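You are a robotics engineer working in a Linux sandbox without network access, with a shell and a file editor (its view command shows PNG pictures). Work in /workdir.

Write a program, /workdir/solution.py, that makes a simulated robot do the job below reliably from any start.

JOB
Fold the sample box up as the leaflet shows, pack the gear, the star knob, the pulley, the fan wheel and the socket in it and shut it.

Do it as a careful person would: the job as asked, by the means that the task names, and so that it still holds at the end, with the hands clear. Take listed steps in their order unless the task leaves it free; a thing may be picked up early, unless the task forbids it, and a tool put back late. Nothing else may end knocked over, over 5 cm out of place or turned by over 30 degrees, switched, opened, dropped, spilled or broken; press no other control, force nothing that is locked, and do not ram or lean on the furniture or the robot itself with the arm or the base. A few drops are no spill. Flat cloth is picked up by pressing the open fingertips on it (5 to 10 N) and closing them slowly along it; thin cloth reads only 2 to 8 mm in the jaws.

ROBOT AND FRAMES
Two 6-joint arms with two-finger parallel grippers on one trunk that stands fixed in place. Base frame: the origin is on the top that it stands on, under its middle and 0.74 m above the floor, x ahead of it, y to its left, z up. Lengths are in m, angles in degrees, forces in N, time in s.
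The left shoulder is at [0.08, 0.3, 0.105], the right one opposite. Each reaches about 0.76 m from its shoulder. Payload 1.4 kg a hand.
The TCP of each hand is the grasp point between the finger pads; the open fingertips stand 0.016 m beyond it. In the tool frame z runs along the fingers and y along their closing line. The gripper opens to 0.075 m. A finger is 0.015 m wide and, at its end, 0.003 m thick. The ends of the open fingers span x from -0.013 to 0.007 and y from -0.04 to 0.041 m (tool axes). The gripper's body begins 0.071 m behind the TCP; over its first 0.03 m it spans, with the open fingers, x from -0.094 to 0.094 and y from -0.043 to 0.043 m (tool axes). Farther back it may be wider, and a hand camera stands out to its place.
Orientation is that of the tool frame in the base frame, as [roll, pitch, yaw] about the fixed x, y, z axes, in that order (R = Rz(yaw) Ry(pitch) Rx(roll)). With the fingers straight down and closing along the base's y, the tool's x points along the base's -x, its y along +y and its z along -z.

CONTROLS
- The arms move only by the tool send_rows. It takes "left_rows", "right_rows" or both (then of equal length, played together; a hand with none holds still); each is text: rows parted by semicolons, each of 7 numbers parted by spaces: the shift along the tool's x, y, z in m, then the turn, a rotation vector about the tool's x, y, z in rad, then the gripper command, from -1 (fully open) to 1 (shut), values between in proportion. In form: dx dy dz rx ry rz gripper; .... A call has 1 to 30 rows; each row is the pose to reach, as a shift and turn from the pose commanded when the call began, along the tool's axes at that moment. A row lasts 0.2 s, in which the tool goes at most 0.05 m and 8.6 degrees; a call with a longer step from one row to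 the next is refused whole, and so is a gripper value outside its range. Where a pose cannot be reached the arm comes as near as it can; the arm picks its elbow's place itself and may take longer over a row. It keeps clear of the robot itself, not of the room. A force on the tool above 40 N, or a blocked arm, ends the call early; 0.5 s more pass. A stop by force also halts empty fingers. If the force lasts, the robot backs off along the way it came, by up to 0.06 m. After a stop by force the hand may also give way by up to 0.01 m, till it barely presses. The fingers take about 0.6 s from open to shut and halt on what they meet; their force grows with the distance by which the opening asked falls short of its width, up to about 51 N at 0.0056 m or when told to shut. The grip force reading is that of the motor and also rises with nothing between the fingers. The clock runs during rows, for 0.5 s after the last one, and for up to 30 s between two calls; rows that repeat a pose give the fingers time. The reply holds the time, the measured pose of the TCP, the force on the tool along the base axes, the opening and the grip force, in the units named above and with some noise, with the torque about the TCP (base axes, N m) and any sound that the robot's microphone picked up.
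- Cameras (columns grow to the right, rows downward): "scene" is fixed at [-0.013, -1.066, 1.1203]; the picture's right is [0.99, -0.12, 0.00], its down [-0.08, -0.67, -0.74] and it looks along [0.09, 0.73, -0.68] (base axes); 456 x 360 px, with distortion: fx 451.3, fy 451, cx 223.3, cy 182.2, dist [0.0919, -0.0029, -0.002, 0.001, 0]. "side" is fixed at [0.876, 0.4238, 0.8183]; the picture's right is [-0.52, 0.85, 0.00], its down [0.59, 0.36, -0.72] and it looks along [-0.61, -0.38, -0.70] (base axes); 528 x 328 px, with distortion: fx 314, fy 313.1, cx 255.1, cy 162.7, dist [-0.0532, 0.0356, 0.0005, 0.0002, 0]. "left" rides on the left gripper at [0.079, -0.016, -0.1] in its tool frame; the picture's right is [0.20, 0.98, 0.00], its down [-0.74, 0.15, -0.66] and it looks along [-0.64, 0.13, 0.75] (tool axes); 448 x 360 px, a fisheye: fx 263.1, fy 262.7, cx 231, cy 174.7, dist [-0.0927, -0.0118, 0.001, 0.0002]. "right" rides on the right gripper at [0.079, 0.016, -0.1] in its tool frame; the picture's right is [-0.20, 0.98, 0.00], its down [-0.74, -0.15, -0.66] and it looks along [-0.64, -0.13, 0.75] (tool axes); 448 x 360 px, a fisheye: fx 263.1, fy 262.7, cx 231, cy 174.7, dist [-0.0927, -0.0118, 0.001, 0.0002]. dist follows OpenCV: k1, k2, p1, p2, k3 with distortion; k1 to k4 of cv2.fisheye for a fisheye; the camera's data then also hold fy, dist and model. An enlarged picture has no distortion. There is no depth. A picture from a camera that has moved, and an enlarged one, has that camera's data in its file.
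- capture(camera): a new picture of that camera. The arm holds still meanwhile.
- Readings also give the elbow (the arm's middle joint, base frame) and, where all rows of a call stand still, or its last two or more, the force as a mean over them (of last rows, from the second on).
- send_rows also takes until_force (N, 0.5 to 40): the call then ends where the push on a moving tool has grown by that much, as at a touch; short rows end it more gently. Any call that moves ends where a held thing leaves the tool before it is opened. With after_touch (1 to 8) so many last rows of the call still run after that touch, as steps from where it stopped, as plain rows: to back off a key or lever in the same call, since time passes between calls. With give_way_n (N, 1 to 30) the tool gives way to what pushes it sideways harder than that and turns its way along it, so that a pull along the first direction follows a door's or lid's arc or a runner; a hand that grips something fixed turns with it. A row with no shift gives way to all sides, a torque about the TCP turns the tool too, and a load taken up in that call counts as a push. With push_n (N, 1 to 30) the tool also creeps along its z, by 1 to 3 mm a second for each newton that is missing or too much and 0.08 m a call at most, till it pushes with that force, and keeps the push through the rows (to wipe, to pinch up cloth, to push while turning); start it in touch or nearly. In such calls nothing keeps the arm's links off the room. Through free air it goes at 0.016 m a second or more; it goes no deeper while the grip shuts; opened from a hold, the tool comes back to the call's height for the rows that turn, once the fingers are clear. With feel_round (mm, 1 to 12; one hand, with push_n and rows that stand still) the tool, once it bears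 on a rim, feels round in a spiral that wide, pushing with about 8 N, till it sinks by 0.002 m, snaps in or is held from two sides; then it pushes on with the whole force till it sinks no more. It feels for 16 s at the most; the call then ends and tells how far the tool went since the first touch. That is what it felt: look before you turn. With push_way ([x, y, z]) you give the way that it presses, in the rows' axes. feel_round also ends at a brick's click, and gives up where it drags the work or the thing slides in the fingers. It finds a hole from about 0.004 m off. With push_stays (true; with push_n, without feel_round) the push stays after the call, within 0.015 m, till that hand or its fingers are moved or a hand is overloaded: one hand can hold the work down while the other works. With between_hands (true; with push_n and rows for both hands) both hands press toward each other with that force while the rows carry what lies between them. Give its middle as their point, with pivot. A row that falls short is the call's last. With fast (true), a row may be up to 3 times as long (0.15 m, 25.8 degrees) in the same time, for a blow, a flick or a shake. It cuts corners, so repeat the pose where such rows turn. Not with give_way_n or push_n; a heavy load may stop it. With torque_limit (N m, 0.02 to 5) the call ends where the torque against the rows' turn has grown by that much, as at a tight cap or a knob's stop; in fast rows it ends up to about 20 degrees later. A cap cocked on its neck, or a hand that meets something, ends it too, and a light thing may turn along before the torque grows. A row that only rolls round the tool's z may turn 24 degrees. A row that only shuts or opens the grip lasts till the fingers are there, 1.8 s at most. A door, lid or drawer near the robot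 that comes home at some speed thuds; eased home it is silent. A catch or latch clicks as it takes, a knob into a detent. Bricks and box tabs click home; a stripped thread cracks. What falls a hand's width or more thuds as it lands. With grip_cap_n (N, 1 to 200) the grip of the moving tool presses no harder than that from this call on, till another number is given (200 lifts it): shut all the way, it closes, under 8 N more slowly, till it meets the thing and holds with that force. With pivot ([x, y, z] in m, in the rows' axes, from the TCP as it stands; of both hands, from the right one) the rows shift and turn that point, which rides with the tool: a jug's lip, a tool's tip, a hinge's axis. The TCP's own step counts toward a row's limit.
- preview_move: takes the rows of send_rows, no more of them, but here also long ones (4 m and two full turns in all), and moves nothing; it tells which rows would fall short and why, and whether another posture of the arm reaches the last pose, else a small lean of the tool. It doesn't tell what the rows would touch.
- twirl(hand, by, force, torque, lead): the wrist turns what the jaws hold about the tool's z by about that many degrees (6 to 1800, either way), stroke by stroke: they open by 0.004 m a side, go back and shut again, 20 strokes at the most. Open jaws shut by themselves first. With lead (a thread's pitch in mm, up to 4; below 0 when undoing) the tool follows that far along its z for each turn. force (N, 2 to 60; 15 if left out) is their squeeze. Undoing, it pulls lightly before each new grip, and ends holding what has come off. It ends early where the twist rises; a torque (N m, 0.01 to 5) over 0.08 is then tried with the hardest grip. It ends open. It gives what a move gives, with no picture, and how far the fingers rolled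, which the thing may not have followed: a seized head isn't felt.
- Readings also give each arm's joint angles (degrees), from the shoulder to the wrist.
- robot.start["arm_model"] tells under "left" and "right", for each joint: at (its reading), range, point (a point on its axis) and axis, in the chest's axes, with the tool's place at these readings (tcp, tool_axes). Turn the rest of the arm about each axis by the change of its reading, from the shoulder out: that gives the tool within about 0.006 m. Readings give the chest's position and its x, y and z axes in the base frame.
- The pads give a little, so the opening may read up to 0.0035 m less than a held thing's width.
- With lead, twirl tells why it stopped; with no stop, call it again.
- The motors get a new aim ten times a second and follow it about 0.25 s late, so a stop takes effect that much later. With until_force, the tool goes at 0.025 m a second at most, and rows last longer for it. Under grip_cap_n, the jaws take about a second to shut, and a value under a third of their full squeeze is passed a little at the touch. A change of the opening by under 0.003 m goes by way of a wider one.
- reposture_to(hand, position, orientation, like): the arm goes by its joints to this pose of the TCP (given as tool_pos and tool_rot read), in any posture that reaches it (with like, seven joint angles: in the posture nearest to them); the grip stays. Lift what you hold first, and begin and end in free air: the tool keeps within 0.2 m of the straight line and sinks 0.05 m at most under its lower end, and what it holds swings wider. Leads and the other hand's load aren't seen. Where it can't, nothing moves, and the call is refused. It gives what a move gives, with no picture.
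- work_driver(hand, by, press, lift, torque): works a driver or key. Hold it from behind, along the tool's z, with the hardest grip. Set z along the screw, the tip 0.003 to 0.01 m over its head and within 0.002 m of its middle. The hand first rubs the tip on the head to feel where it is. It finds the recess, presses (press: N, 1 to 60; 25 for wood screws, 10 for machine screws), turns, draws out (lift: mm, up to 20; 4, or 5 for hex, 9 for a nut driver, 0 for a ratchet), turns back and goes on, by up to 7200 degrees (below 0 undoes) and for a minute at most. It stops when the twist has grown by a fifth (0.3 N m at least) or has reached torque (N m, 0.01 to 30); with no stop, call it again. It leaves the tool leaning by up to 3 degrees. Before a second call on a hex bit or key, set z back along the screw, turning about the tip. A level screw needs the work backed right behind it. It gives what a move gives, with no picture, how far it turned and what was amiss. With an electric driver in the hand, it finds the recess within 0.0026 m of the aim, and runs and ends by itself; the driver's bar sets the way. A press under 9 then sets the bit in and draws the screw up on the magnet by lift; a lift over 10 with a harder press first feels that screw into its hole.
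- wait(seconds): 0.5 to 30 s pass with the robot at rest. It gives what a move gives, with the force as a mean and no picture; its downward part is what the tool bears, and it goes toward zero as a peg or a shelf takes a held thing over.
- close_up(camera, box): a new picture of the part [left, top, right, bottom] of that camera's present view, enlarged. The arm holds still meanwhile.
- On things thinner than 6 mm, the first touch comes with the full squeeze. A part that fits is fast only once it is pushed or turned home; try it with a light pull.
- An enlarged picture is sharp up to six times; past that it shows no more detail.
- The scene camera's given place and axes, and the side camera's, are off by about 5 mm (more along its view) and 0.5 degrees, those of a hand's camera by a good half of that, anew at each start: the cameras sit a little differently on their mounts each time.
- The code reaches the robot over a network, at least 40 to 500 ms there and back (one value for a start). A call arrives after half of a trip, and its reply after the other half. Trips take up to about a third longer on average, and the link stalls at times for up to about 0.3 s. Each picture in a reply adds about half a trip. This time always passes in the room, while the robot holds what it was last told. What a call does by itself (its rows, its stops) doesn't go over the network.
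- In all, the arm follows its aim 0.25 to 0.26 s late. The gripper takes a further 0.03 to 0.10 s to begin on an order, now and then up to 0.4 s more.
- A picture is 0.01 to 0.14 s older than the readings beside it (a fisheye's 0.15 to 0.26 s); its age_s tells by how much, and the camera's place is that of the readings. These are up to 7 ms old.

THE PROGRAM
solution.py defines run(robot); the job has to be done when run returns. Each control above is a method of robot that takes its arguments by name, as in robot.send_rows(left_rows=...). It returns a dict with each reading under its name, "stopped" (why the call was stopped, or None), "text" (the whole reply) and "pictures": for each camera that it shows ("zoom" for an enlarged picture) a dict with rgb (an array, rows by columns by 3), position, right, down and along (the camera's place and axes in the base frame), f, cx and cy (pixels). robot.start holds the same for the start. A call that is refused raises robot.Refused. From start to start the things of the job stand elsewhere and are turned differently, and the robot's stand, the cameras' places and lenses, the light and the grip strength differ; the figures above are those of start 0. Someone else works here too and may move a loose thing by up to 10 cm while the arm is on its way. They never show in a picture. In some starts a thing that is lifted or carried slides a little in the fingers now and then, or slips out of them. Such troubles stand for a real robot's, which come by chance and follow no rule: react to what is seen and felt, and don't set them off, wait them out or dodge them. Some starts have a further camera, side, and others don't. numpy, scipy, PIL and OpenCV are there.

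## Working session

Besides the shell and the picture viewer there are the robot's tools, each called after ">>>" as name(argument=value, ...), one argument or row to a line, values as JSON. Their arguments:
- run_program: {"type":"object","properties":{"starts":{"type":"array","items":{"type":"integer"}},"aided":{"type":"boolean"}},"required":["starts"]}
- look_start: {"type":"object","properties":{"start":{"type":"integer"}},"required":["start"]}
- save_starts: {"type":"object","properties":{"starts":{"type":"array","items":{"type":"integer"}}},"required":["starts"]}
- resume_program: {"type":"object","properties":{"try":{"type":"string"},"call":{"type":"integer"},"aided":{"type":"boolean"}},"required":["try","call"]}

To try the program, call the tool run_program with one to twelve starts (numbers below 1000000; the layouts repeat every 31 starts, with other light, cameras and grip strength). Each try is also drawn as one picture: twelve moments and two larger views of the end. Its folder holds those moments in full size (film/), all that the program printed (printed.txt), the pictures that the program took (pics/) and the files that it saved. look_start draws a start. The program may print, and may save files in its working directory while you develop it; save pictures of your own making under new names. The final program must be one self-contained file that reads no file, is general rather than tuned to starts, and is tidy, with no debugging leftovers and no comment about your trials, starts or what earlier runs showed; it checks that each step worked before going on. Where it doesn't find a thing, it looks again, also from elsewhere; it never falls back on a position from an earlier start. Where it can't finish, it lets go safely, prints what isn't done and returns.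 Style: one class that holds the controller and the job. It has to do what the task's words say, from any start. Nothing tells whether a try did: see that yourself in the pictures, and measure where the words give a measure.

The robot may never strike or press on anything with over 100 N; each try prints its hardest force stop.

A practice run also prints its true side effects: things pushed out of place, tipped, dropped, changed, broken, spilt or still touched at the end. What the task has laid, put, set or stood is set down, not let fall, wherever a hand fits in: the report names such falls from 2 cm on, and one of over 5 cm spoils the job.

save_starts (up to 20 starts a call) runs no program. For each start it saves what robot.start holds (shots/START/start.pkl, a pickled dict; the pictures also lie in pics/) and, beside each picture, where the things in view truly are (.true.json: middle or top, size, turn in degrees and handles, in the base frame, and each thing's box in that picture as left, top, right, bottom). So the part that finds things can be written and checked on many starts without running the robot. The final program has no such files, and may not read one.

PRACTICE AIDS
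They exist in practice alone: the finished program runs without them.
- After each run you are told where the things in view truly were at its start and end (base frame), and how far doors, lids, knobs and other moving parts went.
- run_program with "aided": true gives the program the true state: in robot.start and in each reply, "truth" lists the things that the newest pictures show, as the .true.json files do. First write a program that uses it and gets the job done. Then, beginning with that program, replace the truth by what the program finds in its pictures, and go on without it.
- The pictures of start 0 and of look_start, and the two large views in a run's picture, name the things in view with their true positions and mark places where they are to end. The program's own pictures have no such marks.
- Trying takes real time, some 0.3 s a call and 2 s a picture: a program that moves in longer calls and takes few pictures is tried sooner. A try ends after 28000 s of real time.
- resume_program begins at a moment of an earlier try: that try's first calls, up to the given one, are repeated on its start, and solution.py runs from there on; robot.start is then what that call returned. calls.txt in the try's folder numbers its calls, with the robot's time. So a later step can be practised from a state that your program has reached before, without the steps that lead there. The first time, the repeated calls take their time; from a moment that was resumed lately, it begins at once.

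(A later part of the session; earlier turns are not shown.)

```bash
cd /workdir; cat src/c_ctl.py
```

```text
# ---------------------------------------------------------------- the controller and the job

Way = namedtuple('Way', 'pose width force', defaults=(0.0, np.zeros(3)))
Option = namedtuple('Option', 'cost hand ways choice')
Rated = namedtuple('Rated', 'merit option balls')
Plan = namedtuple('Plan', 'merit work hold result')
Task = namedtuple('Task', 'what step done')

HOVER = 70.0
CARRY_GRIP = 22
WORK_MIDDLE = np.array([300.0, -10, 0])


def moved(way, d):
    return way._replace(pose=shifted(way.pose, d))


def astride(rear_tip, lean, width, force, side, slant, along):
    """A way with the jaws closing in the box's long section, given by the fingertip nearer to the lid."""
    fingers, slant = leaning(90, lean), slant * np.interp(abs(lean), [0, 40], [0.5, 1])
    middle = rear_tip - leaning(90, lean + 90) * width / 2 - fingers * 6 * abs(sin(slant)) + X * along
    return Way(tool(middle, fingers * cos(slant) + X * sin(slant), side * X), width, force)


class Trouble(Exception):
    """A step could not be done."""


class BoxPacker:
    def __init__(self, robot):
        self.robot = robot
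        self.reading = robot.start
        self.offsets = {hand: np.zeros(6) for hand in HANDS}
        self.commanded = {hand: self.read_pose(hand) for hand in HANDS}
        self.aim = {hand: Way(self.read_pose(hand), self.width(hand)) for hand in HANDS}
        self.holder = None
        self.box = None
        self.folds = dict.fromkeys(PANELS, 0.0)
        self.outward, self.edge = X, np.inf
        self.board = None
        self.parts = {}
        self.load = None
        self.locked = set()
        self.whim = 0.0
        self.dice = np.random.default_rng(0)
        self.lenses = robot.start['pictures']
        self.greys = {camera: grey_of(picture['rgb']) for camera, picture in self.lenses.items()}
        self.fixed = [camera for camera in self.lenses if camera not in HANDS]
        self.mounts = {camera: camera_pose(picture) for camera, picture in self.lenses.items()}
        self.mounts.update({hand: inv(self.read_pose(hand)) @ self.mounts[hand] for hand in HANDS})

    # ------------------------------------------------------------ readings

    def read_pose(self, hand):
        roll, pitch, yaw = np.radians(self.reading[f'{hand}_tool_rot'])
        R = spin(2, yaw) @ spin(1, pitch) @ spin(0, roll)
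        return pose(R, np.multiply(self.reading[f'{hand}_tool_pos'], 1000)) @ inv(TIP_TO_TCP)

    def joints(self, hand):
        """The true joint angles: the readings with the calibrated offsets."""
        return inverse(hand, self.read_pose(hand)) + self.offsets[hand]

    def tip(self, hand):
        """Where the fingertips truly are, in the box frame."""
        return inv(self.box) @ forward(hand, self.joints(hand))

    def width(self, hand):
        return self.reading[f'{hand}_width'] * 1000

    def call(self, control, **arguments):
        reply = getattr(self.robot, control)(**arguments)
        if 'left_tool_pos' in reply:
            self.reading = reply
        return reply

    # ------------------------------------------------------------ moving

    def send(self, hand, rows, **options):
        """Plays rows of (joint angles, width)."""
        for first in range(0, len(rows), 30):
            origin, text = inv(self.commanded[hand] @ TIP_TO_TCP), []
            for q, width in rows[first:first + 30]:
                goal = forward(hand, q - self.offsets[hand])
                step = origin @ goal @ TIP_TO_TCP
                numbers = [*step[:3, 3] / 1000, *to_rotvec(step[:3, :3]), np.clip(1 - 2 * width / OPEN, -1, 1)]
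                text.append(' '.join(f'{n:.6f}' for n in numbers))
            reply = self.call('send_rows', **{f'{hand}_rows': ';'.join(text)}, **options)
            self.commanded[hand] = goal
            if reply['stopped'] or any(key.startswith(f'{hand} hand out of reach') for key in reply):
                self.commanded[hand] = self.read_pose(hand)
                self.aim[hand] = Way(forward(hand, self.joints(hand)), width)
                if 'until_force' in options:
                    return
                raise Trouble(f'the {hand} arm was stopped: {reply["stopped"] or "out of reach"}')

    def follow(self, hand, ways, speed=20, turn=6.5, dwell=1, **options):
        """Takes the fingertips straight from way to way (box frame), aiming past by what the joints give."""
        rows, last = [], self.aim[hand]
        for way in ways:
            way = Way(self.box @ way.pose, way.width, self.box[:3, :3] @ way.force)
            length, angle = apart(last.pose @ TIP_TO_TCP, way.pose @ TIP_TO_TCP)
            count = int(max(length / speed, angle / turn, np.linalg.norm(way.force - last.force) / 3)) + 1
            for t in np.arange(1, count + 1) / count:
                q = inverse(hand, blend(last.pose, way.pose, t))
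                q = q + give(hand, q, last.force + t * (way.force - last.force))
                if joint_room(q - self.offsets[hand]) < -0.02:
                    raise Trouble(f'the {hand} arm cannot reach')
                rows.append((q, last.width + t * (way.width - last.width)))
            last = way
        self.aim[hand] = last
        self.send(hand, rows + rows[-1:] * dwell, **options)

    def aimed(self, hand):
        """The way that a hand was last sent to, in the box frame."""
        aim = self.aim[hand]
        return Way(inv(self.box) @ aim.pose, aim.width, aim.force @ self.box[:3, :3])

    def trim(self, hand, most=4.0):
        """Pushes harder or less hard, by a few newtons at most, till the fingertips are where they were sent."""
        way = self.aimed(hand)
        push, q = unit(way.force), self.joints(hand)
        gives = (inv(self.box) @ forward(hand, q + give(hand, q, self.box[:3, :3] @ push)) - self.tip(hand))[:3, 3] @ push
        extra = 0.0
        for _ in range(3):
            lag = (way.pose - self.tip(hand))[:3, 3] @ push
            if abs(lag) < 1.2 or abs(extra) >= most:
                break
            extra = np.clip(extra + lag / gives, -most, most)
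            self.follow(hand, [way._replace(force=way.force + extra * push)])
        return 1 + extra / np.linalg.norm(way.force)

    def grip(self, hand, width, force=200, dwell=3):
        self.aim[hand] = self.aim[hand]._replace(width=width)
        self.follow(hand, [self.aimed(hand)], dwell=dwell, grip_cap_n=force)

    def obstacles(self, without=(), folds=None, move=np.eye(4)):
        """Points on the card that stands off the table, on the parts and on the robot's post, in the base frame."""
        poses = panel_poses({**self.folds, **(folds or {})})
        points = np.vstack([apply(self.box @ move @ poses[name], DOTS[name]) for name in PANELS if name not in without])
        tops = [part.place + 18 * heading(a) + PART_HEIGHT * Z for name, part in self.parts.items()
                if name not in without and name != self.load for a in range(0, 360, 45)]
        return np.vstack([points[points[:, 2] > 6], *tops, POST])

    def comfort(self, hand, q, width, points):
        """For each posture in q (n, 6): 1 if it has room all round, below 0 if it is impossible. Also its balls."""
        balls = ball_centres(hand, q)
        low = balls[..., 2] - RADII
        post = np.hypot(balls[..., 0], balls[..., 1]) - RADII - np.where(low < 120, 55, 30)
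        table = np.maximum(low, balls @ self.outward - RADII - self.edge)[:, BALLS[:, 0] > 0]
        score = np.min([(joint_room(q - self.offsets[hand]) - 0.03) / 0.15, post.min(1) / 25, table.min(1) / 15,
                        (own_gap(balls) - 28) / 25], 0)
        open_ones = np.flatnonzero(score > 0)
        for some in np.array_split(open_ones, len(open_ones) // 100 + 1) if len(open_ones) else ():
            fingers = hand_gap(forward(hand, q[some]), np.broadcast_to(width, len(q))[some], points) - CARD / 2
            arm = (cdist(balls[some].reshape(-1, 3), points).min(1).reshape(len(some), -1) - RADII).min(1)
            score[some] = np.min([score[some], fingers / 8, arm / 15], 0)
        return np.minimum(score, 1), balls

    def route(self, hand, goal, width):
        """Joint angles along a free way to the goal angles, straight or over one more posture, or None."""
        start, points = inverse(hand, self.aim[hand].pose), self.obstacles()
        width = max(width, self.width(hand))
        others = ball_centres(OTHER[hand], self.joints(OTHER[hand]))
        detours = sorted(product((0, -20, 20), (0, -12, -25, -40), (0, -15, 15), (0, -25), (0,), (0,)), key=np.linalg.norm)
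        best, best_score = None, 0
        for detour in detours:
            via = (start + goal) / 2 + np.radians(detour)
            q = np.vstack([np.linspace(start, via, 9), np.linspace(via, goal, 9)[1:]])
            score, balls = self.comfort(hand, q, width, points)
            if self.load:
                score = np.minimum(score, (cdist(forward(hand, q)[:, :3, 3] + 12 * Z, points).min(1) - 24) / 12)
            score = np.minimum(score, (ball_gap(balls, others) - 6) / 25)
            ends = np.clip(np.interp(range(17), [0, 4, 12, 16], [score[0], 1, 1, score[-1]]), 0.01, 1)
            score = ((score + 0.01 - np.minimum(score[[0, -1]].min(), 0)) / ends).min()
            if score > best_score:
                best, best_score = (start, via, goal), score
            if score > 0.7:
                break
        return best

    def travel(self, hand, goal, width):
        """Swings the arm by its joints to a fingertip pose (base frame), clear of everything known."""
        q = inverse(hand, goal)
        stops = self.route(hand, q, width)
        if stops is None:
            raise Trouble(f'no free way for the {hand} arm')
        rows = []
        for a, b in zip(stops, stops[1:]):
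            path = forward(hand, np.linspace(a, b, 13)) @ TIP_TO_TCP
            steps = np.array([apart(A, B) for A, B in zip(path, path[1:])])
            rows += [(q, width) for q in np.linspace(a, b, int(12 * (steps / (44, 7.8)).max()) + 2)[1:]]
        self.aim[hand] = Way(goal, width)
        self.send(hand, rows + rows[-1:], grip_cap_n=CARRY_GRIP if self.load else 200)

    def parking(self, hand):
        return tool((330, 370 * SIGN[hand], 140), leaning(15 * SIGN[hand], 20), -X)

    def park(self, hand):
        if hand == self.holder:
            self.let_go()
        if apart(self.aim[hand].pose, self.parking(hand))[0] > 5:
            self.travel(hand, self.parking(hand), 0)

    # ------------------------------------------------------------ choosing hands and postures

    def rate(self, options, scenes):
        """The possible options, best first. scenes gives the obstacles for each way; the last one serves for the rest."""
        rated = []
        for hand in HANDS:
            own = [option for option in options if option.hand == hand]
            if not own:
                continue
            q = inverse(hand, self.box @ np.array([[way.pose for way in option.ways] for option in own]))
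            score = np.where(joint_room(q).min(1) > 0, 1.0, -1.0)
            for k in range(q.shape[1]):
                left = np.flatnonzero(score > 0)
                widths = [own[i].ways[k].width for i in left]
                score[left] = np.minimum(score[left], self.comfort(hand, q[left, k], widths, scenes[min(k, len(scenes) - 1)])[0])
            merit = score - [option.cost for option in own] + self.whim * self.dice.uniform(-1, 1, len(own))
            rated += [Rated(merit[i], own[i], ball_centres(hand, q[i])) for i in np.flatnonzero(score > 0)]
        return sorted(rated, key=lambda r: -r.merit)

    def paired(self, work, partners, result):
        """The plan with the best pair of a rated way to work and a rated posture of the other arm."""
        best, best_merit = None, -np.inf
        for worker in work[:60]:
            free = [p for p in partners if p.option.hand != worker.option.hand][:150]
            if not free or worker.merit + free[0].merit <= best_merit:
                continue
            gaps = ball_gap(np.array([p.balls for p in free]), worker.balls).min(1)
            for partner, gap in zip(free, gaps):
                merit = worker.merit + partner.merit - max(0, 35 - gap) / 20
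                if gap > 10 and merit > best_merit:
                    best, best_merit = Plan(min(worker.merit, partner.merit + 0.2), worker.option, partner.option, result), merit
        if best is None:
            raise Trouble('no posture was found for the arms')
        return best

    def clear_away(self, hand, option):
        """Parks a hand if it is near where the other one is going to be."""
        balls = ball_centres(option.hand, inverse(option.hand, self.box @ np.array([way.pose for way in option.ways])))
        if ball_gap(balls, ball_centres(hand, self.joints(hand))).min() < 45:
            self.park(hand)

    def approach(self, hand, way):
        """Travels to a way (box frame); the other arm makes room unless it holds the box."""
        goal = self.box @ way.pose
        if self.holder != OTHER[hand] and self.route(hand, inverse(hand, goal), way.width) is None:
            self.park(OTHER[hand])
        self.travel(hand, goal, way.width)

    def alone(self, options, scenes, result):
        """The plan with the best of the options for one hand."""
        rated = self.rate(options, scenes)
        if not rated:
            raise Trouble('no posture was found for the arm')
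        return Plan(rated[0].merit, rated[0].option, None, result)

    def with_holder(self, options, scenes, result, spots, stages, leans=(15, 30), towards=(180, 135, 225, 90, 270)):
        """Like alone, but the other hand presses on one of the spots, clear of the folds in stages."""
        holds = []
        for (rank, spot), hand in product(enumerate(spots), HANDS):
            home = bearing(apply(inv(self.box), FOOT[hand])[:2] - spot)
            slants = [(0, 0)] + list(product(towards, leans))
            for (toward, lean), roll in product(slants, (0, 50, -50, 95, -95)):
                down = tool((*spot, CARD), leaning(home + toward, lean), heading(home + roll))
                ways = [Way(shifted(down, HOVER * Z)), Way(down, 0, -18 * Z)]
                holds.append(Option(rank / 30 + lean / 150 + abs(roll) / 2000, hand, ways, (toward, lean, roll)))
        if self.holder and np.hypot(*(self.tip(self.holder)[:2, 3] - spots).T).min() < 25:
            holds.append(Option(-0.3, self.holder, [self.aimed(self.holder)] * 2, 'stay'))
        points = np.vstack([self.obstacles(folds=folds) for folds in [{}] + stages])
        return self.paired(self.rate(options, scenes), self.rate(holds, [self.obstacles(), points]), result)

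    def take_up(self, plan):
        """Sets the holding hand down and brings the working hand to its first way, checking that the box has stayed."""
        work, hold, planned = plan.work, plan.hold, self.box

        def arrive(option):
            self.approach(option.hand, option.ways[0])
            self.look()
            if np.abs(apply(inv(planned) @ self.box, PANELS['floor'].outline) - PANELS['floor'].outline).max() > 14:
                raise Trouble('the box has been moved')

        if hold is None:
            self.let_go()
            self.clear_away(OTHER[work.hand], work)
        elif hold.choice != 'stay':
            self.let_go()
            self.clear_away(work.hand, hold)
            arrive(hold)
            down = hold.ways[1]
            self.holder = hold.hand
            self.follow(hold.hand, [Way(shifted(down.pose, height * Z)) for height in (6, 5, 0)] + [down])
        arrive(work)

    def let_go(self):
        """Lifts the hand that holds the box down."""
        if self.holder:
            hand, self.holder = self.holder, None
            down = self.aimed(hand).pose
            self.follow(hand, [Way(down), Way(shifted(down, HOVER * Z))], dwell=0)

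    def back_off(self):
        """Takes both hands out of the work, from wherever they are."""
        for hand in sorted(HANDS, key=lambda hand: hand == self.holder):
            if hand == self.holder:
                self.let_go()
            elif self.comfort(hand, self.joints(hand)[None], self.width(hand), self.obstacles())[0] < 1 or self.tip(hand)[2, 3] < 55:
                here, width = self.tip(hand), min(OPEN, self.width(hand) + 10) * (self.width(hand) > 1)
                self.aim[hand] = self.aim[hand]._replace(width=width)
                back = here @ pose(p=-35 * Z)
                up = shifted(back, max(0, HOVER - back[2, 3]) * Z)
                self.follow(hand, [Way(here, width), Way(here, width), Way(back, width), Way(up, width)], speed=12)
        self.load = None
```

```bash
cd /workdir; cat src/d_look.py
```

```text
    # ------------------------------------------------------------ looking

    def camera(self, name):
        return self.eye(name, inverse(name, self.read_pose(name)) if name in HANDS else None, self.offsets, self.mounts)

    def view_of(self, camera, picture):
        balls = [FIXED_BALLS]
        for hand in HANDS:
            q = self.joints(hand)
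            balls.append(np.c_[ball_centres(hand, q), RADII + 3]
                         if hand != camera else np.c_[ball_centres(hand, q), RADII][BALLS[:, 0] < 3])
            for side in (1, -1):
                finger = (FINGER_BALLS[:, :3] + self.width(hand) / 2 * Y) * (1, side, 1)
                balls.append(np.c_[apply(forward(hand, q), finger), FINGER_BALLS[:, 3]])
        return make_view(picture, self.camera(camera), self.greys[camera], np.vstack(balls))

    def shoot(self, camera, points=None):
        """A new view. That of a fixed camera is enlarged around the points, if there are any."""
        if camera in HANDS or points is None:
            return self.view_of(camera, self.call('capture', camera=camera)['pictures'][camera])
        lens = self.lenses[camera]
        size = np.array(lens['rgb'].shape[1::-1])
        uv = pixels(View(lens, self.mounts[camera], *[None] * 4), points)
        half = size / 2 * np.clip(((np.ptp(uv, axis=0) + 14) / size).max(), 1 / 6, 1)
        middle = np.clip((uv.min(0) + uv.max(0)) / 2, half, size - half)
        frame = [int(round(n)) for n in (*middle - half, *middle + half)]
        return self.view_of(camera, self.call('close_up', camera=camera, box=frame)['pictures']['zoom'])

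    def corners(self):
        return np.vstack([apply(T, p.outline) for T, p in zip(placed(self.box, self.folds), PANELS.values())])

    def box_views(self, zoom=True):
        """Views of the box from the fixed cameras and from the hands that face it."""
        corners = self.corners()
        facing = [hand for hand in HANDS if (unit(apply(inv(self.camera(hand)), corners))[:, 2] > 0.75).mean() > 0.12]
        return [self.shoot(camera, corners if zoom else None) for camera in self.fixed + facing]

    def slack(self):
        """How far each fold may differ from what is believed."""
        slack = {name: 0.1 if abs(angle) < 3 or name in self.locked else 3 for name, angle in self.folds.items()}
        if self.folds['floor'] > 3:
            slack['back wall'] = 0.1
        return slack

    def best_fit(self, views, guesses):
        fits = [fit_box(views, guess, self.folds, self.slack(), (16, 10, 6, 4, 3)) for guess in guesses]
        return max(fits, key=lambda fit: fit[2])

    def survey(self):
        """Finds the flat blank and calibrates on it, then finds the table's edge, the board and the parts."""
        views = [self.view_of(camera, self.lenses[camera]) for camera in self.fixed]
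        for _ in range(3):
            self.box = likely_poses(views, self.folds, (270, 0), 280, np.arange(0, 360, 4))[0]
            shots = self.photograph_blank()
            views = [view for _, _, view in shots]
            self.box = likely_poses(views, self.folds, (270, 0), 280, np.arange(0, 360, 4))[0]
            if self.calibrate(shots):
                break
            views = [self.shoot(camera) for camera in self.fixed]
        else:
            raise Trouble('the flat box was not found')
        views = [view._replace(pose=self.eye(camera, q, self.offsets, self.mounts)) for camera, q, view in shots]
        self.outward, self.edge = find_table_edge(views, self.box)
        self.board = find_board(views)
        if self.board is None:
            raise Trouble('the board with the parts was not found')
        middle = np.r_[self.board.mean(0), BOARD_HEIGHT]
        views = [self.look_at(middle)] + [self.shoot(camera, np.c_[self.board, np.zeros(4)]) for camera in self.fixed]
        self.board = find_board(views)
        self.parts = {name: find_part(views, name, middle, 150, 2)[0] for name in SPOTS}

    def viewpoint(self, hand, target, lean, slant, roll, distance):
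        """The hand's pose that shows a point past the fingers."""
        out = unit((target - FOOT[hand]) * (1, 1, 0))
        R = tool((0, 0, 0), out * lean + cross(Z, out) * slant * SIGN[hand] - Z, -out)[:3, :3] @ spin(2, np.radians(roll * SIGN[hand]))
        return pose(R, target - R @ (np.array([79, 0, -116]) + unit((-0.36, 0, 0.93)) * distance))

    def look_at(self, target, distance=320):
        """A view of a point of the base frame from the hand that gets there best."""
        options = [Option(lean / 3 + abs(roll) / 300 + np.linalg.norm(target - FOOT[hand]) / 1000, hand,
                          [Way(inv(self.box) @ self.viewpoint(hand, target, lean, 0, roll, distance), OPEN)], None)
                   for hand, lean, roll in product(HANDS, (0, 0.25, 0.5, 0.8), (0, 45, -45, 90, -90))]
        option = self.alone(options, [self.obstacles()], {}).work
        self.let_go()
        self.clear_away(OTHER[option.hand], option)
        self.approach(option.hand, option.ways[0])
        return self.shoot(option.hand)

    def photograph_blank(self):
        """Shots (camera, its arm's joint readings, view) of the flat blank from many postures."""
        shots, target = [], apply(self.box, (0, -10, 0))
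        for hand in HANDS:
            self.park(OTHER[hand])
            for posture in ((0.1, -0.5, -80, 260), (0, 0, -30, 230), (0.5, 0, 10, 240), (0.1, 0.5, 50, 260), (0, 0, 95, 240)):
                goal = self.viewpoint(hand, target, *posture)
                q = inverse(hand, goal)
                if self.comfort(hand, q[None], OPEN, self.obstacles())[0] > 0 and self.route(hand, q, OPEN):
                    self.travel(hand, goal, OPEN)
                    shots.append((hand, inverse(hand, self.read_pose(hand)), self.shoot(hand)))
        self.park(HANDS[-1])
        around = np.vstack([self.corners() + 40 * heading(a) for a in (0, 90, 180, 270)])
        return shots + [(camera, None, self.shoot(camera, points)) for camera in self.fixed for points in (around, None)]

    @staticmethod
    def eye(camera, q, offsets, mounts):
        return mounts[camera] if q is None else forward(camera, q + offsets[camera]) @ mounts[camera]

    def calibrate(self, shots):
        """Fits the joints' offsets, the cameras' mounts and the blank's pose to the shots, if they agree."""
        sightings = []
        for camera, q, view in shots:
            guesses = likely_poses([view], self.folds, self.box[:3, 3], 64, bearing(self.box[:, 0]) + np.arange(-9, 10, 3))
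            blank, information, count = max((fit_camera(view, guess) for guess in guesses[:2] + [self.box]), key=lambda fit: fit[2])
            if count > 25:
                spread = 4 * inv(information + np.diag(np.repeat([1e-3, 10], 3))) + np.diag(np.repeat([0.4, 0.002], 3) ** 2)
                sightings.append((camera, q, inv(view.pose) @ blank, np.linalg.cholesky(inv(spread)).T))
        cameras = list(self.mounts)
        errors = [0.01] * 3 + [0.035] * 3
        doubt = np.concatenate([errors, errors, [20, 20, 3]]
                               + [np.repeat([2, 0.005] if camera in HANDS else [5, 0.009], 3) for camera in cameras])

        def unpack(x):
            mounts = {camera: self.mounts[camera] @ nudge(v) for camera, v in zip(cameras, x[15:].reshape(-1, 6))}
            return dict(zip(HANDS, x[:12].reshape(2, 6))), self.box @ flat_pose(*x[12:15]), mounts

        def misses(scaled):
            offsets, box, mounts = unpack(scaled * doubt)
            rows = [scaled]
            for camera, q, blank, weights in sightings:
                miss = inv(self.eye(camera, q, offsets, mounts) @ blank) @ box
                rows.append(weights @ np.r_[miss[:3, 3], to_rotvec(miss[:3, :3])])
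            return np.concatenate(rows)

        fit = least_squares(misses, np.zeros(len(doubt)))
        fit = least_squares(misses, fit.x, loss='cauchy', f_scale=2.5)
        misfits = np.linalg.norm(fit.fun[len(doubt):].reshape(-1, 6), axis=1)
        agreeing = [sighting[0] for sighting, misfit in zip(sightings, misfits) if misfit < 7]
        self.note(f'calibration {len(shots)} {misfits} prior {np.linalg.norm(fit.x):.1f}')
        if min(agreeing.count(hand) for hand in HANDS) < 3 or len(agreeing) < len(sightings) - 2 or np.abs(fit.x).max() > 5:
            return False
        self.offsets, self.box, self.mounts = unpack(fit.x * doubt)
        for hand in HANDS:
            self.aim[hand] = self.aim[hand]._replace(pose=forward(hand, inverse(hand, self.commanded[hand]) + self.offsets[hand]))
        return True

    def understand(self, views, unsure):
        """Fits the box to the views, trying all angles for the folds that are unsure. Tells how well it fits."""
        box, folds, share = fit_box(views, self.box, self.folds, {**self.slack(), **dict.fromkeys(unsure, 0.1)})
        for name in unsure:
            def with_angle(angle):
                return {**folds, name: angle, **({'back wall': angle} if name == 'floor' else {})}
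            movers = [other for other, swings in zip(NAMES, SWINGS[:, NAMES.index(name)]) if swings]
            folds = with_angle(max(range(0, 112, 4), key=lambda angle: evidence(views, box, with_angle(angle), movers)))
        self.folds = {**self.folds, **{name: folds[name] for name in unsure + ('back wall',)}}
        self.box, self.folds, share = fit_box(views, box, self.folds, self.slack(), (4, 3, 3))
        return share

    def look(self, *unsure):
        """Updates the box's pose and folds from new pictures. If it is not where it was, it is searched for."""
        before = self.box, self.folds
        for attempt in range(3):
            if self.understand(self.box_views(), unsure) > 0.5:
                return
            self.box, self.folds = before
            if attempt:
                for hand in HANDS:
                    self.park(hand)
            views = self.box_views(zoom=False)
            yaws = bearing(self.box[:, 0]) + np.arange(-60, 61, 4)
            self.box = self.best_fit(views, likely_poses(views, self.folds, self.box[:3, 3], 140, yaws))[0]
        raise Trouble('the box is not seen as it should be')
```

```bash
cd /workdir; cat src/e_fold.py
```

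```text
    # ------------------------------------------------------------ folding
    # A step first yields its plan, without moving. Resumed with the hands in place, it does the work.

    def prise(self, name):
        """Lifts a flat panel's edge: one finger presses the card down, the other one nips the edge and rolls up."""
        p = PANELS[name]
        across = cross(p.out, Z)

        def jaws(roll, width, side, along, press=0, shut=False):
            anchor = p.hinge + across * along + p.out * (reach_of(name) - 70) + Z * CARD / 2
            middle = anchor + (p.out * cos(roll) + Z * sin(roll)) * width / 2
            return Way(tool(middle, p.out * sin(roll) - Z * cos(roll), side * across), 0 if shut else width, -press * Z)

        def raised(way, height):
            return way._replace(pose=shifted(way.pose, height * Z))

        options = [Option((28 - top) / 20 + abs(along) / 200, hand,
                          [raised(jaws(0, OPEN, side, along), HOVER), jaws(-3, OPEN, side, along), jaws(top, OPEN, side, along)],
                          (side, along, top))
                   for hand, side, along, top in product(HANDS, (1, -1), (0, 25, -25), (28, 22))]
        plan = self.alone(options, [self.obstacles(family(name))], {name: 23.0})
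        yield plan
        hand, (side, along, top) = plan.work.hand, plan.work.choice
        self.follow(hand, [raised(jaws(-3.5, OPEN, side, along), 8)])
        for roll, press, shrink in [(13, 20, 3)] + [(top, 28, 9)] * 3:
            self.follow(hand, [raised(jaws(-3.5, OPEN, side, along), 3)], dwell=0)
            self.follow(hand, [raised(jaws(-3.5, OPEN, side, along), 1), raised(jaws(-3.5, OPEN, side, along, 20), 1)], speed=5, dwell=0)
            self.aim[hand] = self.aim[hand]._replace(width=0)
            self.follow(hand, [raised(jaws(-3.3, 70, side, along, 20, True), 0.6)], dwell=4, grip_cap_n=11 if roll == top else 13)
            width = self.width(hand)
            self.follow(hand, [jaws(roll / 2, width - shrink / 3, side, along, press, True),
                               jaws(roll, width - shrink, side, along, press, True)], turn=4, dwell=0)
            self.note(f'nip {width:.1f} {self.width(hand):.1f} {self.reading[hand + "_grasp_force"]}')
            held, slack = self.reading[f'{hand}_grasp_force'] > 3, min(self.width(hand) + 7, OPEN)
            self.aim[hand] = self.aim[hand]._replace(width=slack)
            self.follow(hand, [jaws(roll, slack, side, along, press), raised(jaws(roll, slack, side, along), 3)]
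                        + [raised(jaws(roll, OPEN, side, along), 4)] * 2, dwell=0)
            if roll == top and held:
                break
        self.follow(hand, [raised(jaws(top / 2, OPEN, side, along), 30), plan.work.ways[0]], grip_cap_n=200)

    def push_over(self, name, top, seconds):
        """Folds a lifted panel past upright with one fingertip, so that it stays up when let go."""
        p = PANELS[name]
        across, far, start = cross(p.out, Z), reach_of(name), self.folds[name]
        overlap = np.clip(far * sin(start) - 4, 4, 10)

        def finger(angle, side, lean, slant, along, gap=0, load=1):
            def ray(a):
                return p.out * cos(a) + Z * sin(a)
            contact = max(angle, 99 - lean)
            spot = p.hinge + far * ray(angle) + CARD / 2 * ray(angle - 90) - overlap * ray(contact) + (2 + gap) * ray(contact - 90)
            force = crease_moment(name, max(angle, 90)) / (far - overlap) * ray(max(angle, 90) + 90)
            fingers = -ray(90 - lean) * cos(slant) + across * sin(slant)
            return Way(tool(spot + across * along, fingers, side * across), 0, load * force)

        def above(way):
            return Way(shifted(way.pose, (HOVER - way.pose[2, 3]) * Z))

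        options = []
        for grasp in product((1, -1), (12, 24, 2), (0, 18, -18), (0, 22, -22)):
            first = finger(start, *grasp, 10)
            cost = abs(grasp[1] - 12) / 100 + abs(grasp[2]) / 120 + abs(grasp[3]) / 300
            options += [Option(cost, hand, [above(first), first, finger(80, *grasp), finger(top, *grasp)], grasp) for hand in HANDS]
        middle = np.array([0, 195 if p.parent == 'lid' else 0, 0])
        spots = [(middle - p.out * back + across * along)[:2] for back, along in ((40, 0), (40, 30), (40, -30), (20, 35), (20, -35))]
        rest = sprung_back(top)
        plan = self.with_holder(options, [self.obstacles(family(name))], {name: rest}, spots, [{name: 90}, {name: top}])
        yield plan
        hand, grasp = plan.work.hand, plan.work.choice
        self.follow(hand, [finger(start, *grasp, 10, 0)], dwell=0)
        self.follow(hand, [finger(start, *grasp, 0, 0)] + [finger(a, *grasp) for a in np.linspace(start, 95, 9)])
        load = self.trim(hand)
        if top > 95:
            self.follow(hand, [finger(a, *grasp, 0, load) for a in np.linspace(95, top, 9)[1:]])
            self.trim(hand)
        self.note('over', hand)
        self.call('wait', seconds=seconds)
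        self.follow(hand, [finger(a, *grasp, 3, 0) for a in np.linspace(top, rest - 20, 6)] + [above(finger(rest - 20, *grasp, 8))])

    def stand_up(self, name, top, seconds):
        return self.prise(name) if self.folds[name] < LIFTED else self.push_over(name, top, seconds)

    def fold_ear(self, name, top=148, seconds=3):
        """Swings an ear inward, far past square, with the edge of the shut fingers."""
        p = PANELS[name]
        swing = np.sign(p.hinge[0] * p.hinge[1])
        start, poses = max(0, self.folds[name] - 6), {}

        def finger(angle, turn, share, lead, slant, gap=0, load=1):
            if angle not in poses:
                side = self.folds[p.parent] - 7 * sin(min(angle, 90))
                poses[angle] = panel_poses({**self.folds, p.parent: side, name: angle})[name]
            inward = poses[angle][:3, 2]
            lean = np.interp(angle, [45, 115], [lead, 0])
            T = tool((0, 0, 0), -np.sign(p.hinge[0]) * X * sin(lean) + Y * sin(slant) - Z, heading(turn + swing * share * angle))
            thickness = (apply(T, FINGER_CORNERS) @ inward).max()
            spot = apply(poses[angle], p.hinge * (0.89, 1, 1) + 38 * p.out - (CARD / 2 + thickness + gap) * Z)
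            return Way(shifted(T, spot), 0, load * inward * crease_moment(name, angle) / 38)

        def above(way):
            return Way(shifted(way.pose, (HOVER + 8 - way.pose[2, 3]) * Z))

        options = []
        for grasp in product(range(0, 360, 30), (0, 0.5, 1), (28, 18), (0, 15, -15)):
            ways = [finger(start, *grasp, 12)] + [finger(max(a, start), *grasp) for a in (30, 60, 100, top)]
            blunt = sum(max(0, -way.pose[:3, 0] @ unit(way.force)) * weight for way, weight in zip(ways, (3, 3, 2, 1, 1)))
            cost = blunt / 12 + (28 - grasp[2]) / 40 + abs(grasp[3]) / 100
            options += [Option(cost, hand, [above(ways[0])] + ways, grasp) for hand in HANDS]
        spots = [(-np.sign(p.hinge[0]) * x, y) for x, y in ((45, 35), (45, 55), (20, 50), (50, 20))]
        plan = self.with_holder(options, [self.obstacles([name])], {name: sprung_back(top)}, spots, [{name: 100}])
        yield plan
        hand, grasp = plan.work.hand, plan.work.choice
        poses.clear()
        self.follow(hand, [finger(start, *grasp, 12, 0)] + [finger(a, *grasp) for a in np.linspace(start, top, 16)])
        self.note('over', hand)
        self.call('wait', seconds=seconds)
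        self.follow(hand, [finger(a, *grasp, 3, 0) for a in np.linspace(top, 72, 6)] + [above(finger(72, *grasp, 5))])

    def slide(self, goal):
        """Takes the box by a wall that stands, lowers the tray if it is tilted and slides it to a pose on the table."""
        walls = [name for name in ('left side', 'right side', 'front wall') if self.folds[name] > 65]
        move, tilt, level = inv(self.box) @ goal, self.folds['floor'], {'floor': 0.0}

        def floor(angle):
            return panel_poses({**self.folds, 'floor': angle})['floor']

        options = []
        for name, along, side, slant, hand in product(walls, (0, 30, -30), (1, -1), (0, 15, -15, 30, -30), HANDS):
            p = PANELS[name]
            across = cross(p.out, Z)
            middle = p.hinge + across * along + 22 * Z + p.out * (33 * cos(self.folds[name]) - 3.3 * (name == 'front wall'))
            grasp = tool(middle, across * sin(slant) - Z * cos(slant), side * across)
            over = grasp @ pose(p=-55 * Z)
            ways = [Way(T, 36) for T in (floor(tilt) @ over, floor(tilt) @ grasp, grasp, move @ grasp, move @ over)]
            options.append(Option(abs(along) / 300 + abs(slant) / 100, hand, ways, (name, along, side, slant)))
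        tray = family('left side') + family('right side') + family('front wall')
        scenes = [self.obstacles(tray + ['floor'])] * 2 + [self.obstacles(tray, level), self.obstacles(tray, level, move)]
        plan = self.alone(options, scenes, {})
        yield plan
        hand, grasp, tilt = plan.work.hand, plan.work.ways[2].pose, self.folds['floor']
        self.follow(hand, [plan.work.ways[0], Way(floor(tilt) @ grasp, 36)])
        self.grip(hand, 0, 25)
        self.note('pinch', hand)
        if self.width(hand) < 0.7:
            raise Trouble('the wall was missed')
        lowering = [Way(floor(angle) @ grasp) for angle in np.arange(tilt, 0, -6)]
        there = inv(self.box) @ goal @ grasp
        self.follow(hand, lowering + [Way(shifted(grasp, 3 * Z)), Way(shifted(there, 3 * Z)), Way(there)], speed=14, turn=4)
        self.parts, self.box, self.folds['floor'] = self.parts_with_box_at(goal), goal, 0.0
        self.grip(hand, 36, dwell=1)
        self.follow(hand, [Way(grasp @ pose(p=-55 * Z), 36)])

    def front_folds(self, wall, hook):
        return {**self.folds, 'front wall': wall, 'wall top': min(0.87 * hook, 90), 'inner wall': hook - min(0.87 * hook, 90)}

    def fold_front(self, top=118):
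        """Creases the overhanging inner wall between the jaws, pushes the front wall up and rolls the inner wall home."""
        def bending(lean, hook, *grasp, spare=0):
            inner = np.array([0, -114, 3.5 + spare])
            width = max(9, (inner - PANELS['wall top'].hinge - 48.8 * ray(hook)) @ leaning(90, lean + 90) + 1.5 + spare)
            return astride(inner, lean, width, (spare == 0) * (2.5 * sin(hook) * Y - 4 * Z), *grasp)

        def lifting(wall, *grasp, gap=0):
            contact = max(wall, 45)
            inner = PANELS['front wall'].hinge + 45.2 * ray(wall) - 9 * ray(contact) + (4 + gap) * ray(contact - 90)
            return astride(inner, 45, 0, 5.5 * (gap == 0) * ray(contact + 90), *grasp)

        def rolling(wall, hook, lean, width, load, *grasp, gap=0):
            T = panel_poses(self.front_folds(wall, hook))['inner wall']
            inner = apply(T, (0, -158, -gap - 2.5 * max(0, cos(wall + hook + lean - 90))))
            return astride(inner, lean, width, -load * Z, *grasp)

        def route(*grasp):
            fork = bending(50, 0, *grasp, spare=7)
            before = fork._replace(pose=shifted(fork.pose, -62 * Y))
            bend = [bending(*stage, *grasp) for stage in ((50, 0), (35, 30), (15, 60), (0, 84), (-15, 104), (90 - top, top))]
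            loose = bending(20, 58, *grasp, spare=4)
            away = loose._replace(pose=shifted(loose.pose, 70 * ray(60)))
            near = lifting(0, *grasp, gap=10)
            back = [bending(0, 84, *grasp, spare=2), loose, away, away] + [
                Way(shifted(near.pose, (0, y, z))) for y, z in ((-55, 72), (-55, 25), (-18, 0), (0, 0))]
            lift = [lifting(wall, *grasp) for wall in np.linspace(0, 97, 8)]
            over = [lifting(48, *grasp, gap=6), rolling(52, 56, 35, 0, 0, *grasp, gap=8)]
            roll = [rolling(*stage, *grasp) for stage in ((66, 68, 25, 0, 0), (78, 82, 10, 0, 1), (83, 90, 0, 54, 2), (86, 106, 0, 52, 3),
                                                          (89, 122, 0, 38, 5), (90, 140, 0, 30, 3))]
            roll += [astride(np.array([0, -50, z]), 0, 29, 0 * Z, *grasp) for z in (14, 6)]
            return [before._replace(pose=shifted(before.pose, 50 * Z)), before, fork], bend, back, lift, over, roll

        options = []
        for grasp in product((1, -1), (0, 15, 30, 40, -15, -30, -40), (0, 20, -20)):
            start, bend, back, lift, over, roll = route(*grasp)
            ways = start + bend[2::3] + back[4::3] + lift[-1:] + roll[1::3]
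            options += [Option(abs(grasp[1]) / 150 + abs(grasp[2]) / 200, hand, ways, grasp) for hand in HANDS]
        scene = self.obstacles(family('front wall') + ['left front ear', 'right front ear'])
        plan = self.with_holder(options, [scene], dict.fromkeys(TRAY, 90.0), [(0, 50), (35, 50), (-35, 50)], [], leans=(15, 30, 42))
        yield plan
        hand, grasp = plan.work.hand, plan.work.choice
        start, bend, back, lift, over, roll = route(*grasp)
        self.follow(hand, start[1:], grip_cap_n=25)
        self.follow(hand, bend, speed=8)
        self.note('bend', hand)
        self.follow(hand, back)
        self.follow(hand, lift, speed=8)
        self.trim(hand)
        self.note('lift', hand)
        self.follow(hand, over, speed=12)
        for part in (roll[:4], roll[4:6], roll[6:]):
            self.follow(hand, part, speed=6)
            self.note('roll', hand)
        home = Way(shifted(roll[-1].pose, -6 * Y))
        self.follow(hand, [home], dwell=5, grip_cap_n=50)
        self.note('shut', hand)
        self.grip(hand, 30)
        press = astride(np.array([0, -72, 48]), 0, 0, -22 * Z, *grasp)
        hover = Way(shifted(press.pose, 16 * Z))
        self.follow(hand, [hover._replace(width=30), hover, hover])
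        self.follow(hand, [Way(press.pose), press], speed=4, dwell=3)
        self.note('press', hand)
        self.follow(hand, [Way(press.pose), Way(shifted(press.pose, 35 * Z))])
        self.locked = set(TRAY)

    def fold_back(self, top=92):
        """Holds the back wall down and swings the overhanging tray up against it. The tray stays tilted."""
        def tilted(angle):
            return {'floor': angle, 'back wall': angle}

        def finger(angle, lean, side, slant, along, gap=0):
            contact = max(angle, 90 - lean)
            spot = PANELS['floor'].hinge + 154.5 * ray(angle) - 16 * ray(contact) + (4 + gap) * ray(contact - 90) + along * X
            push = 2.0 * (gap == 0) * ray(contact + 90)
            return Way(tool(spot, leaning(90, lean) * cos(slant) + X * sin(slant), side * X), 0, push)

        options = []
        for grasp in product((62, 52), (1, -1), (0, 15, 30, 42, -15, -30, -42), (0, 25, -25)):
            first = finger(0, *grasp, 10)
            ways = [Way(shifted(first.pose, 45 * Z - 45 * Y)), first] + [finger(a, *grasp) for a in (30, 60, top)]
            cost = (62 - grasp[0]) / 50 + abs(grasp[2]) / 150 + abs(grasp[3]) / 200
            options += [Option(cost, hand, ways, grasp) for hand in HANDS]
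        tray = [name for name in PANELS if name not in family('back wall')]
        plan = self.with_holder(options, [self.obstacles(tray)], tilted(40.0), [(0, 110)], [tilted(70), tilted(top)],
                                leans=(20, 32, 44), towards=(180, 160, 200, 140, 220, 120, 240))
        yield plan
        hand, grasp = plan.work.hand, plan.work.choice
        self.follow(hand, [Way(shifted(plan.work.ways[1].pose, -30 * Y)), Way(plan.work.ways[1].pose)])
        for angles in ((0, 10, 20, 30), (40, 50, 60), (70, 80, top)):
            self.follow(hand, [finger(a, *grasp) for a in angles], speed=14)
            self.note('lift', hand)
        self.call('wait', seconds=4)
        last = finger(35, *grasp, 10)
        self.follow(hand, [finger(a, *grasp, 1) for a in np.linspace(top, 42, 6)] + [last, Way(last.pose @ pose(p=-45 * Z))], speed=14)

    def shut_lid(self):
        """One hand holds the front wall down while the other one pushes the lid over; then the first one tucks the flap in."""
        back, lid, flap = (self.folds[name] for name in ('back wall', 'lid', 'lid flap'))

        def folds(back, lid, flap=flap):
            return {'back wall': back, 'lid': lid, 'lid flap': flap}

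        def on(name, y, gap, *angles):
            T = panel_poses({**self.folds, **folds(*angles)})[name]
            return apply(T, (0, y, -gap)), T[:3, 2]

        def pushing(back, lid, y, width, load, *grasp, gap=0):
            spot, inward = on('lid', y, 2.5 + gap, back, lid)
            return astride(spot + leaning(90, 30) * width, -60, width, load * inward, *grasp)

        def clasping(lid, push, *grasp):
            wall = np.array([0, 78.3, 33])
            span = wall - on('lid', 158, 0.5, 90, lid)[0]
            return astride(wall, np.degrees(np.arctan2(span[2], span[1])), np.linalg.norm(span), -push * Y - 4.5 * sin(lid) * Z, *grasp)

        def tucking(lid, flap, load, *grasp, gap=0):
            spot, inward = on('lid flap', 283, 1.5 + gap, 90, lid, flap)
            return astride(spot, 45, 0, load * (inward - 0.3 * Z), *grasp)

        rising = [(a, lid + 6 * (a - back) / (80 - back)) for a in np.linspace(back, 80, 5)]
        stages = [(back, lid)] * 2 + [rising[2], rising[-1], (88, lid + 6), (90, 40), (90, 68)]

        def rear_route(*grasp):
            first = pushing(back, lid, 240, 0, 0, *grasp, gap=15)
            rise = [pushing(*stage, 240, 0, k / 4, *grasp) for k, stage in enumerate(rising)]
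            over = [pushing(84, lid + 6, 200, 0, 1.5, *grasp), pushing(88, lid + 8, 162, 45, 2.4, *grasp), clasping(40, 5, *grasp)]
            return [Way(first.pose @ pose(p=-40 * Z)), first], rise, over, [clasping(a, 5, *grasp) for a in (54, 68)]

        def front_route(*grasp):
            hold = astride(np.array([0, -72.5, 49.5]), 45, 0, -16 * Z, *grasp)
            first = tucking(68, flap, 0, *grasp, gap=12)
            around = [Way(shifted(hold.pose, d)) for d in (4 * Z, 6 * Z - 45 * Y, 55 * Z - 45 * Y)] + [first]
            tuck = [tucking(*stage, *grasp) for stage in ((68, flap, 0), (69, 85, 3), (69, 108, 6), (71, 124, 8), (76, 122, 8), (81, 116, 7))]
            return [Way(shifted(hold.pose, 30 * Z)), hold], around, tuck, astride(np.array([0, -52, 47]), 25, 0, -4 * Z, *grasp)

        rears, fronts = [], []
        for hand, grasp in product(HANDS, product((1, -1), (0, 15, 30, 42, -15, -30, -42), (0, 25, -25))):
            cost = abs(grasp[1]) / 150 + abs(grasp[2]) / 200
            start, rise, over, clasp = rear_route(*grasp)
            rears.append(Option(cost, hand, start + rise[2::2] + over[1:] + clasp[1:], grasp))
            start, around, tuck, press = front_route(*grasp)
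            fronts.append(Option(cost, hand, start + around[2:] + [tuck[-1], press], grasp))
        touched = ['lid', 'back wall', 'lid flap', 'front wall', 'wall top', 'inner wall', 'left front ear', 'right front ear']
        plan = self.paired(self.rate(rears, [self.obstacles(touched, folds(*stage)) for stage in stages]),
                           self.rate(fronts, [self.obstacles(touched)]), folds(88.0, 92.0, 88.0))
        yield plan
        rear, front = plan.work, plan.hold
        (_, hold), around, tuck, press = front_route(*front.choice)
        start, rise, over, clasp = rear_route(*rear.choice)
        self.follow(rear.hand, start[1:] + rise, speed=14)
        self.note('rise', rear.hand)
        for way in over + clasp:
            self.follow(rear.hand, [way], speed=10)
            self.note('over', rear.hand)
        self.follow(rear.hand, [clasping(68, 0, *rear.choice)])
        self.note('relax', rear.hand)
        self.holder = None
        self.folds.update(folds(90, 68))
        self.follow(front.hand, [Way(hold.pose)] + around, speed=14)
        self.look()
        for way in tuck:
            self.follow(front.hand, [way], speed=8)
            self.note('tuck', front.hand)
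        self.follow(rear.hand, [clasping(86, 4, *rear.choice)])
        self.note('clasp', rear.hand)
        self.follow(front.hand, [Way(shifted(tuck[-1].pose, -15 * Y)), Way(shifted(press.pose, 45 * Z - 30 * Y)), Way(shifted(press.pose, 35 * Z))])
        self.note('free', front.hand)
        self.follow(front.hand, [press], speed=5, dwell=3, until_force=14)
        self.note('press', front.hand)
        self.follow(rear.hand, [Way(self.aimed(rear.hand).pose @ pose(p=-60 * Z), 42)])
        self.follow(front.hand, [Way(shifted(press.pose, 50 * Z))], speed=8)
```

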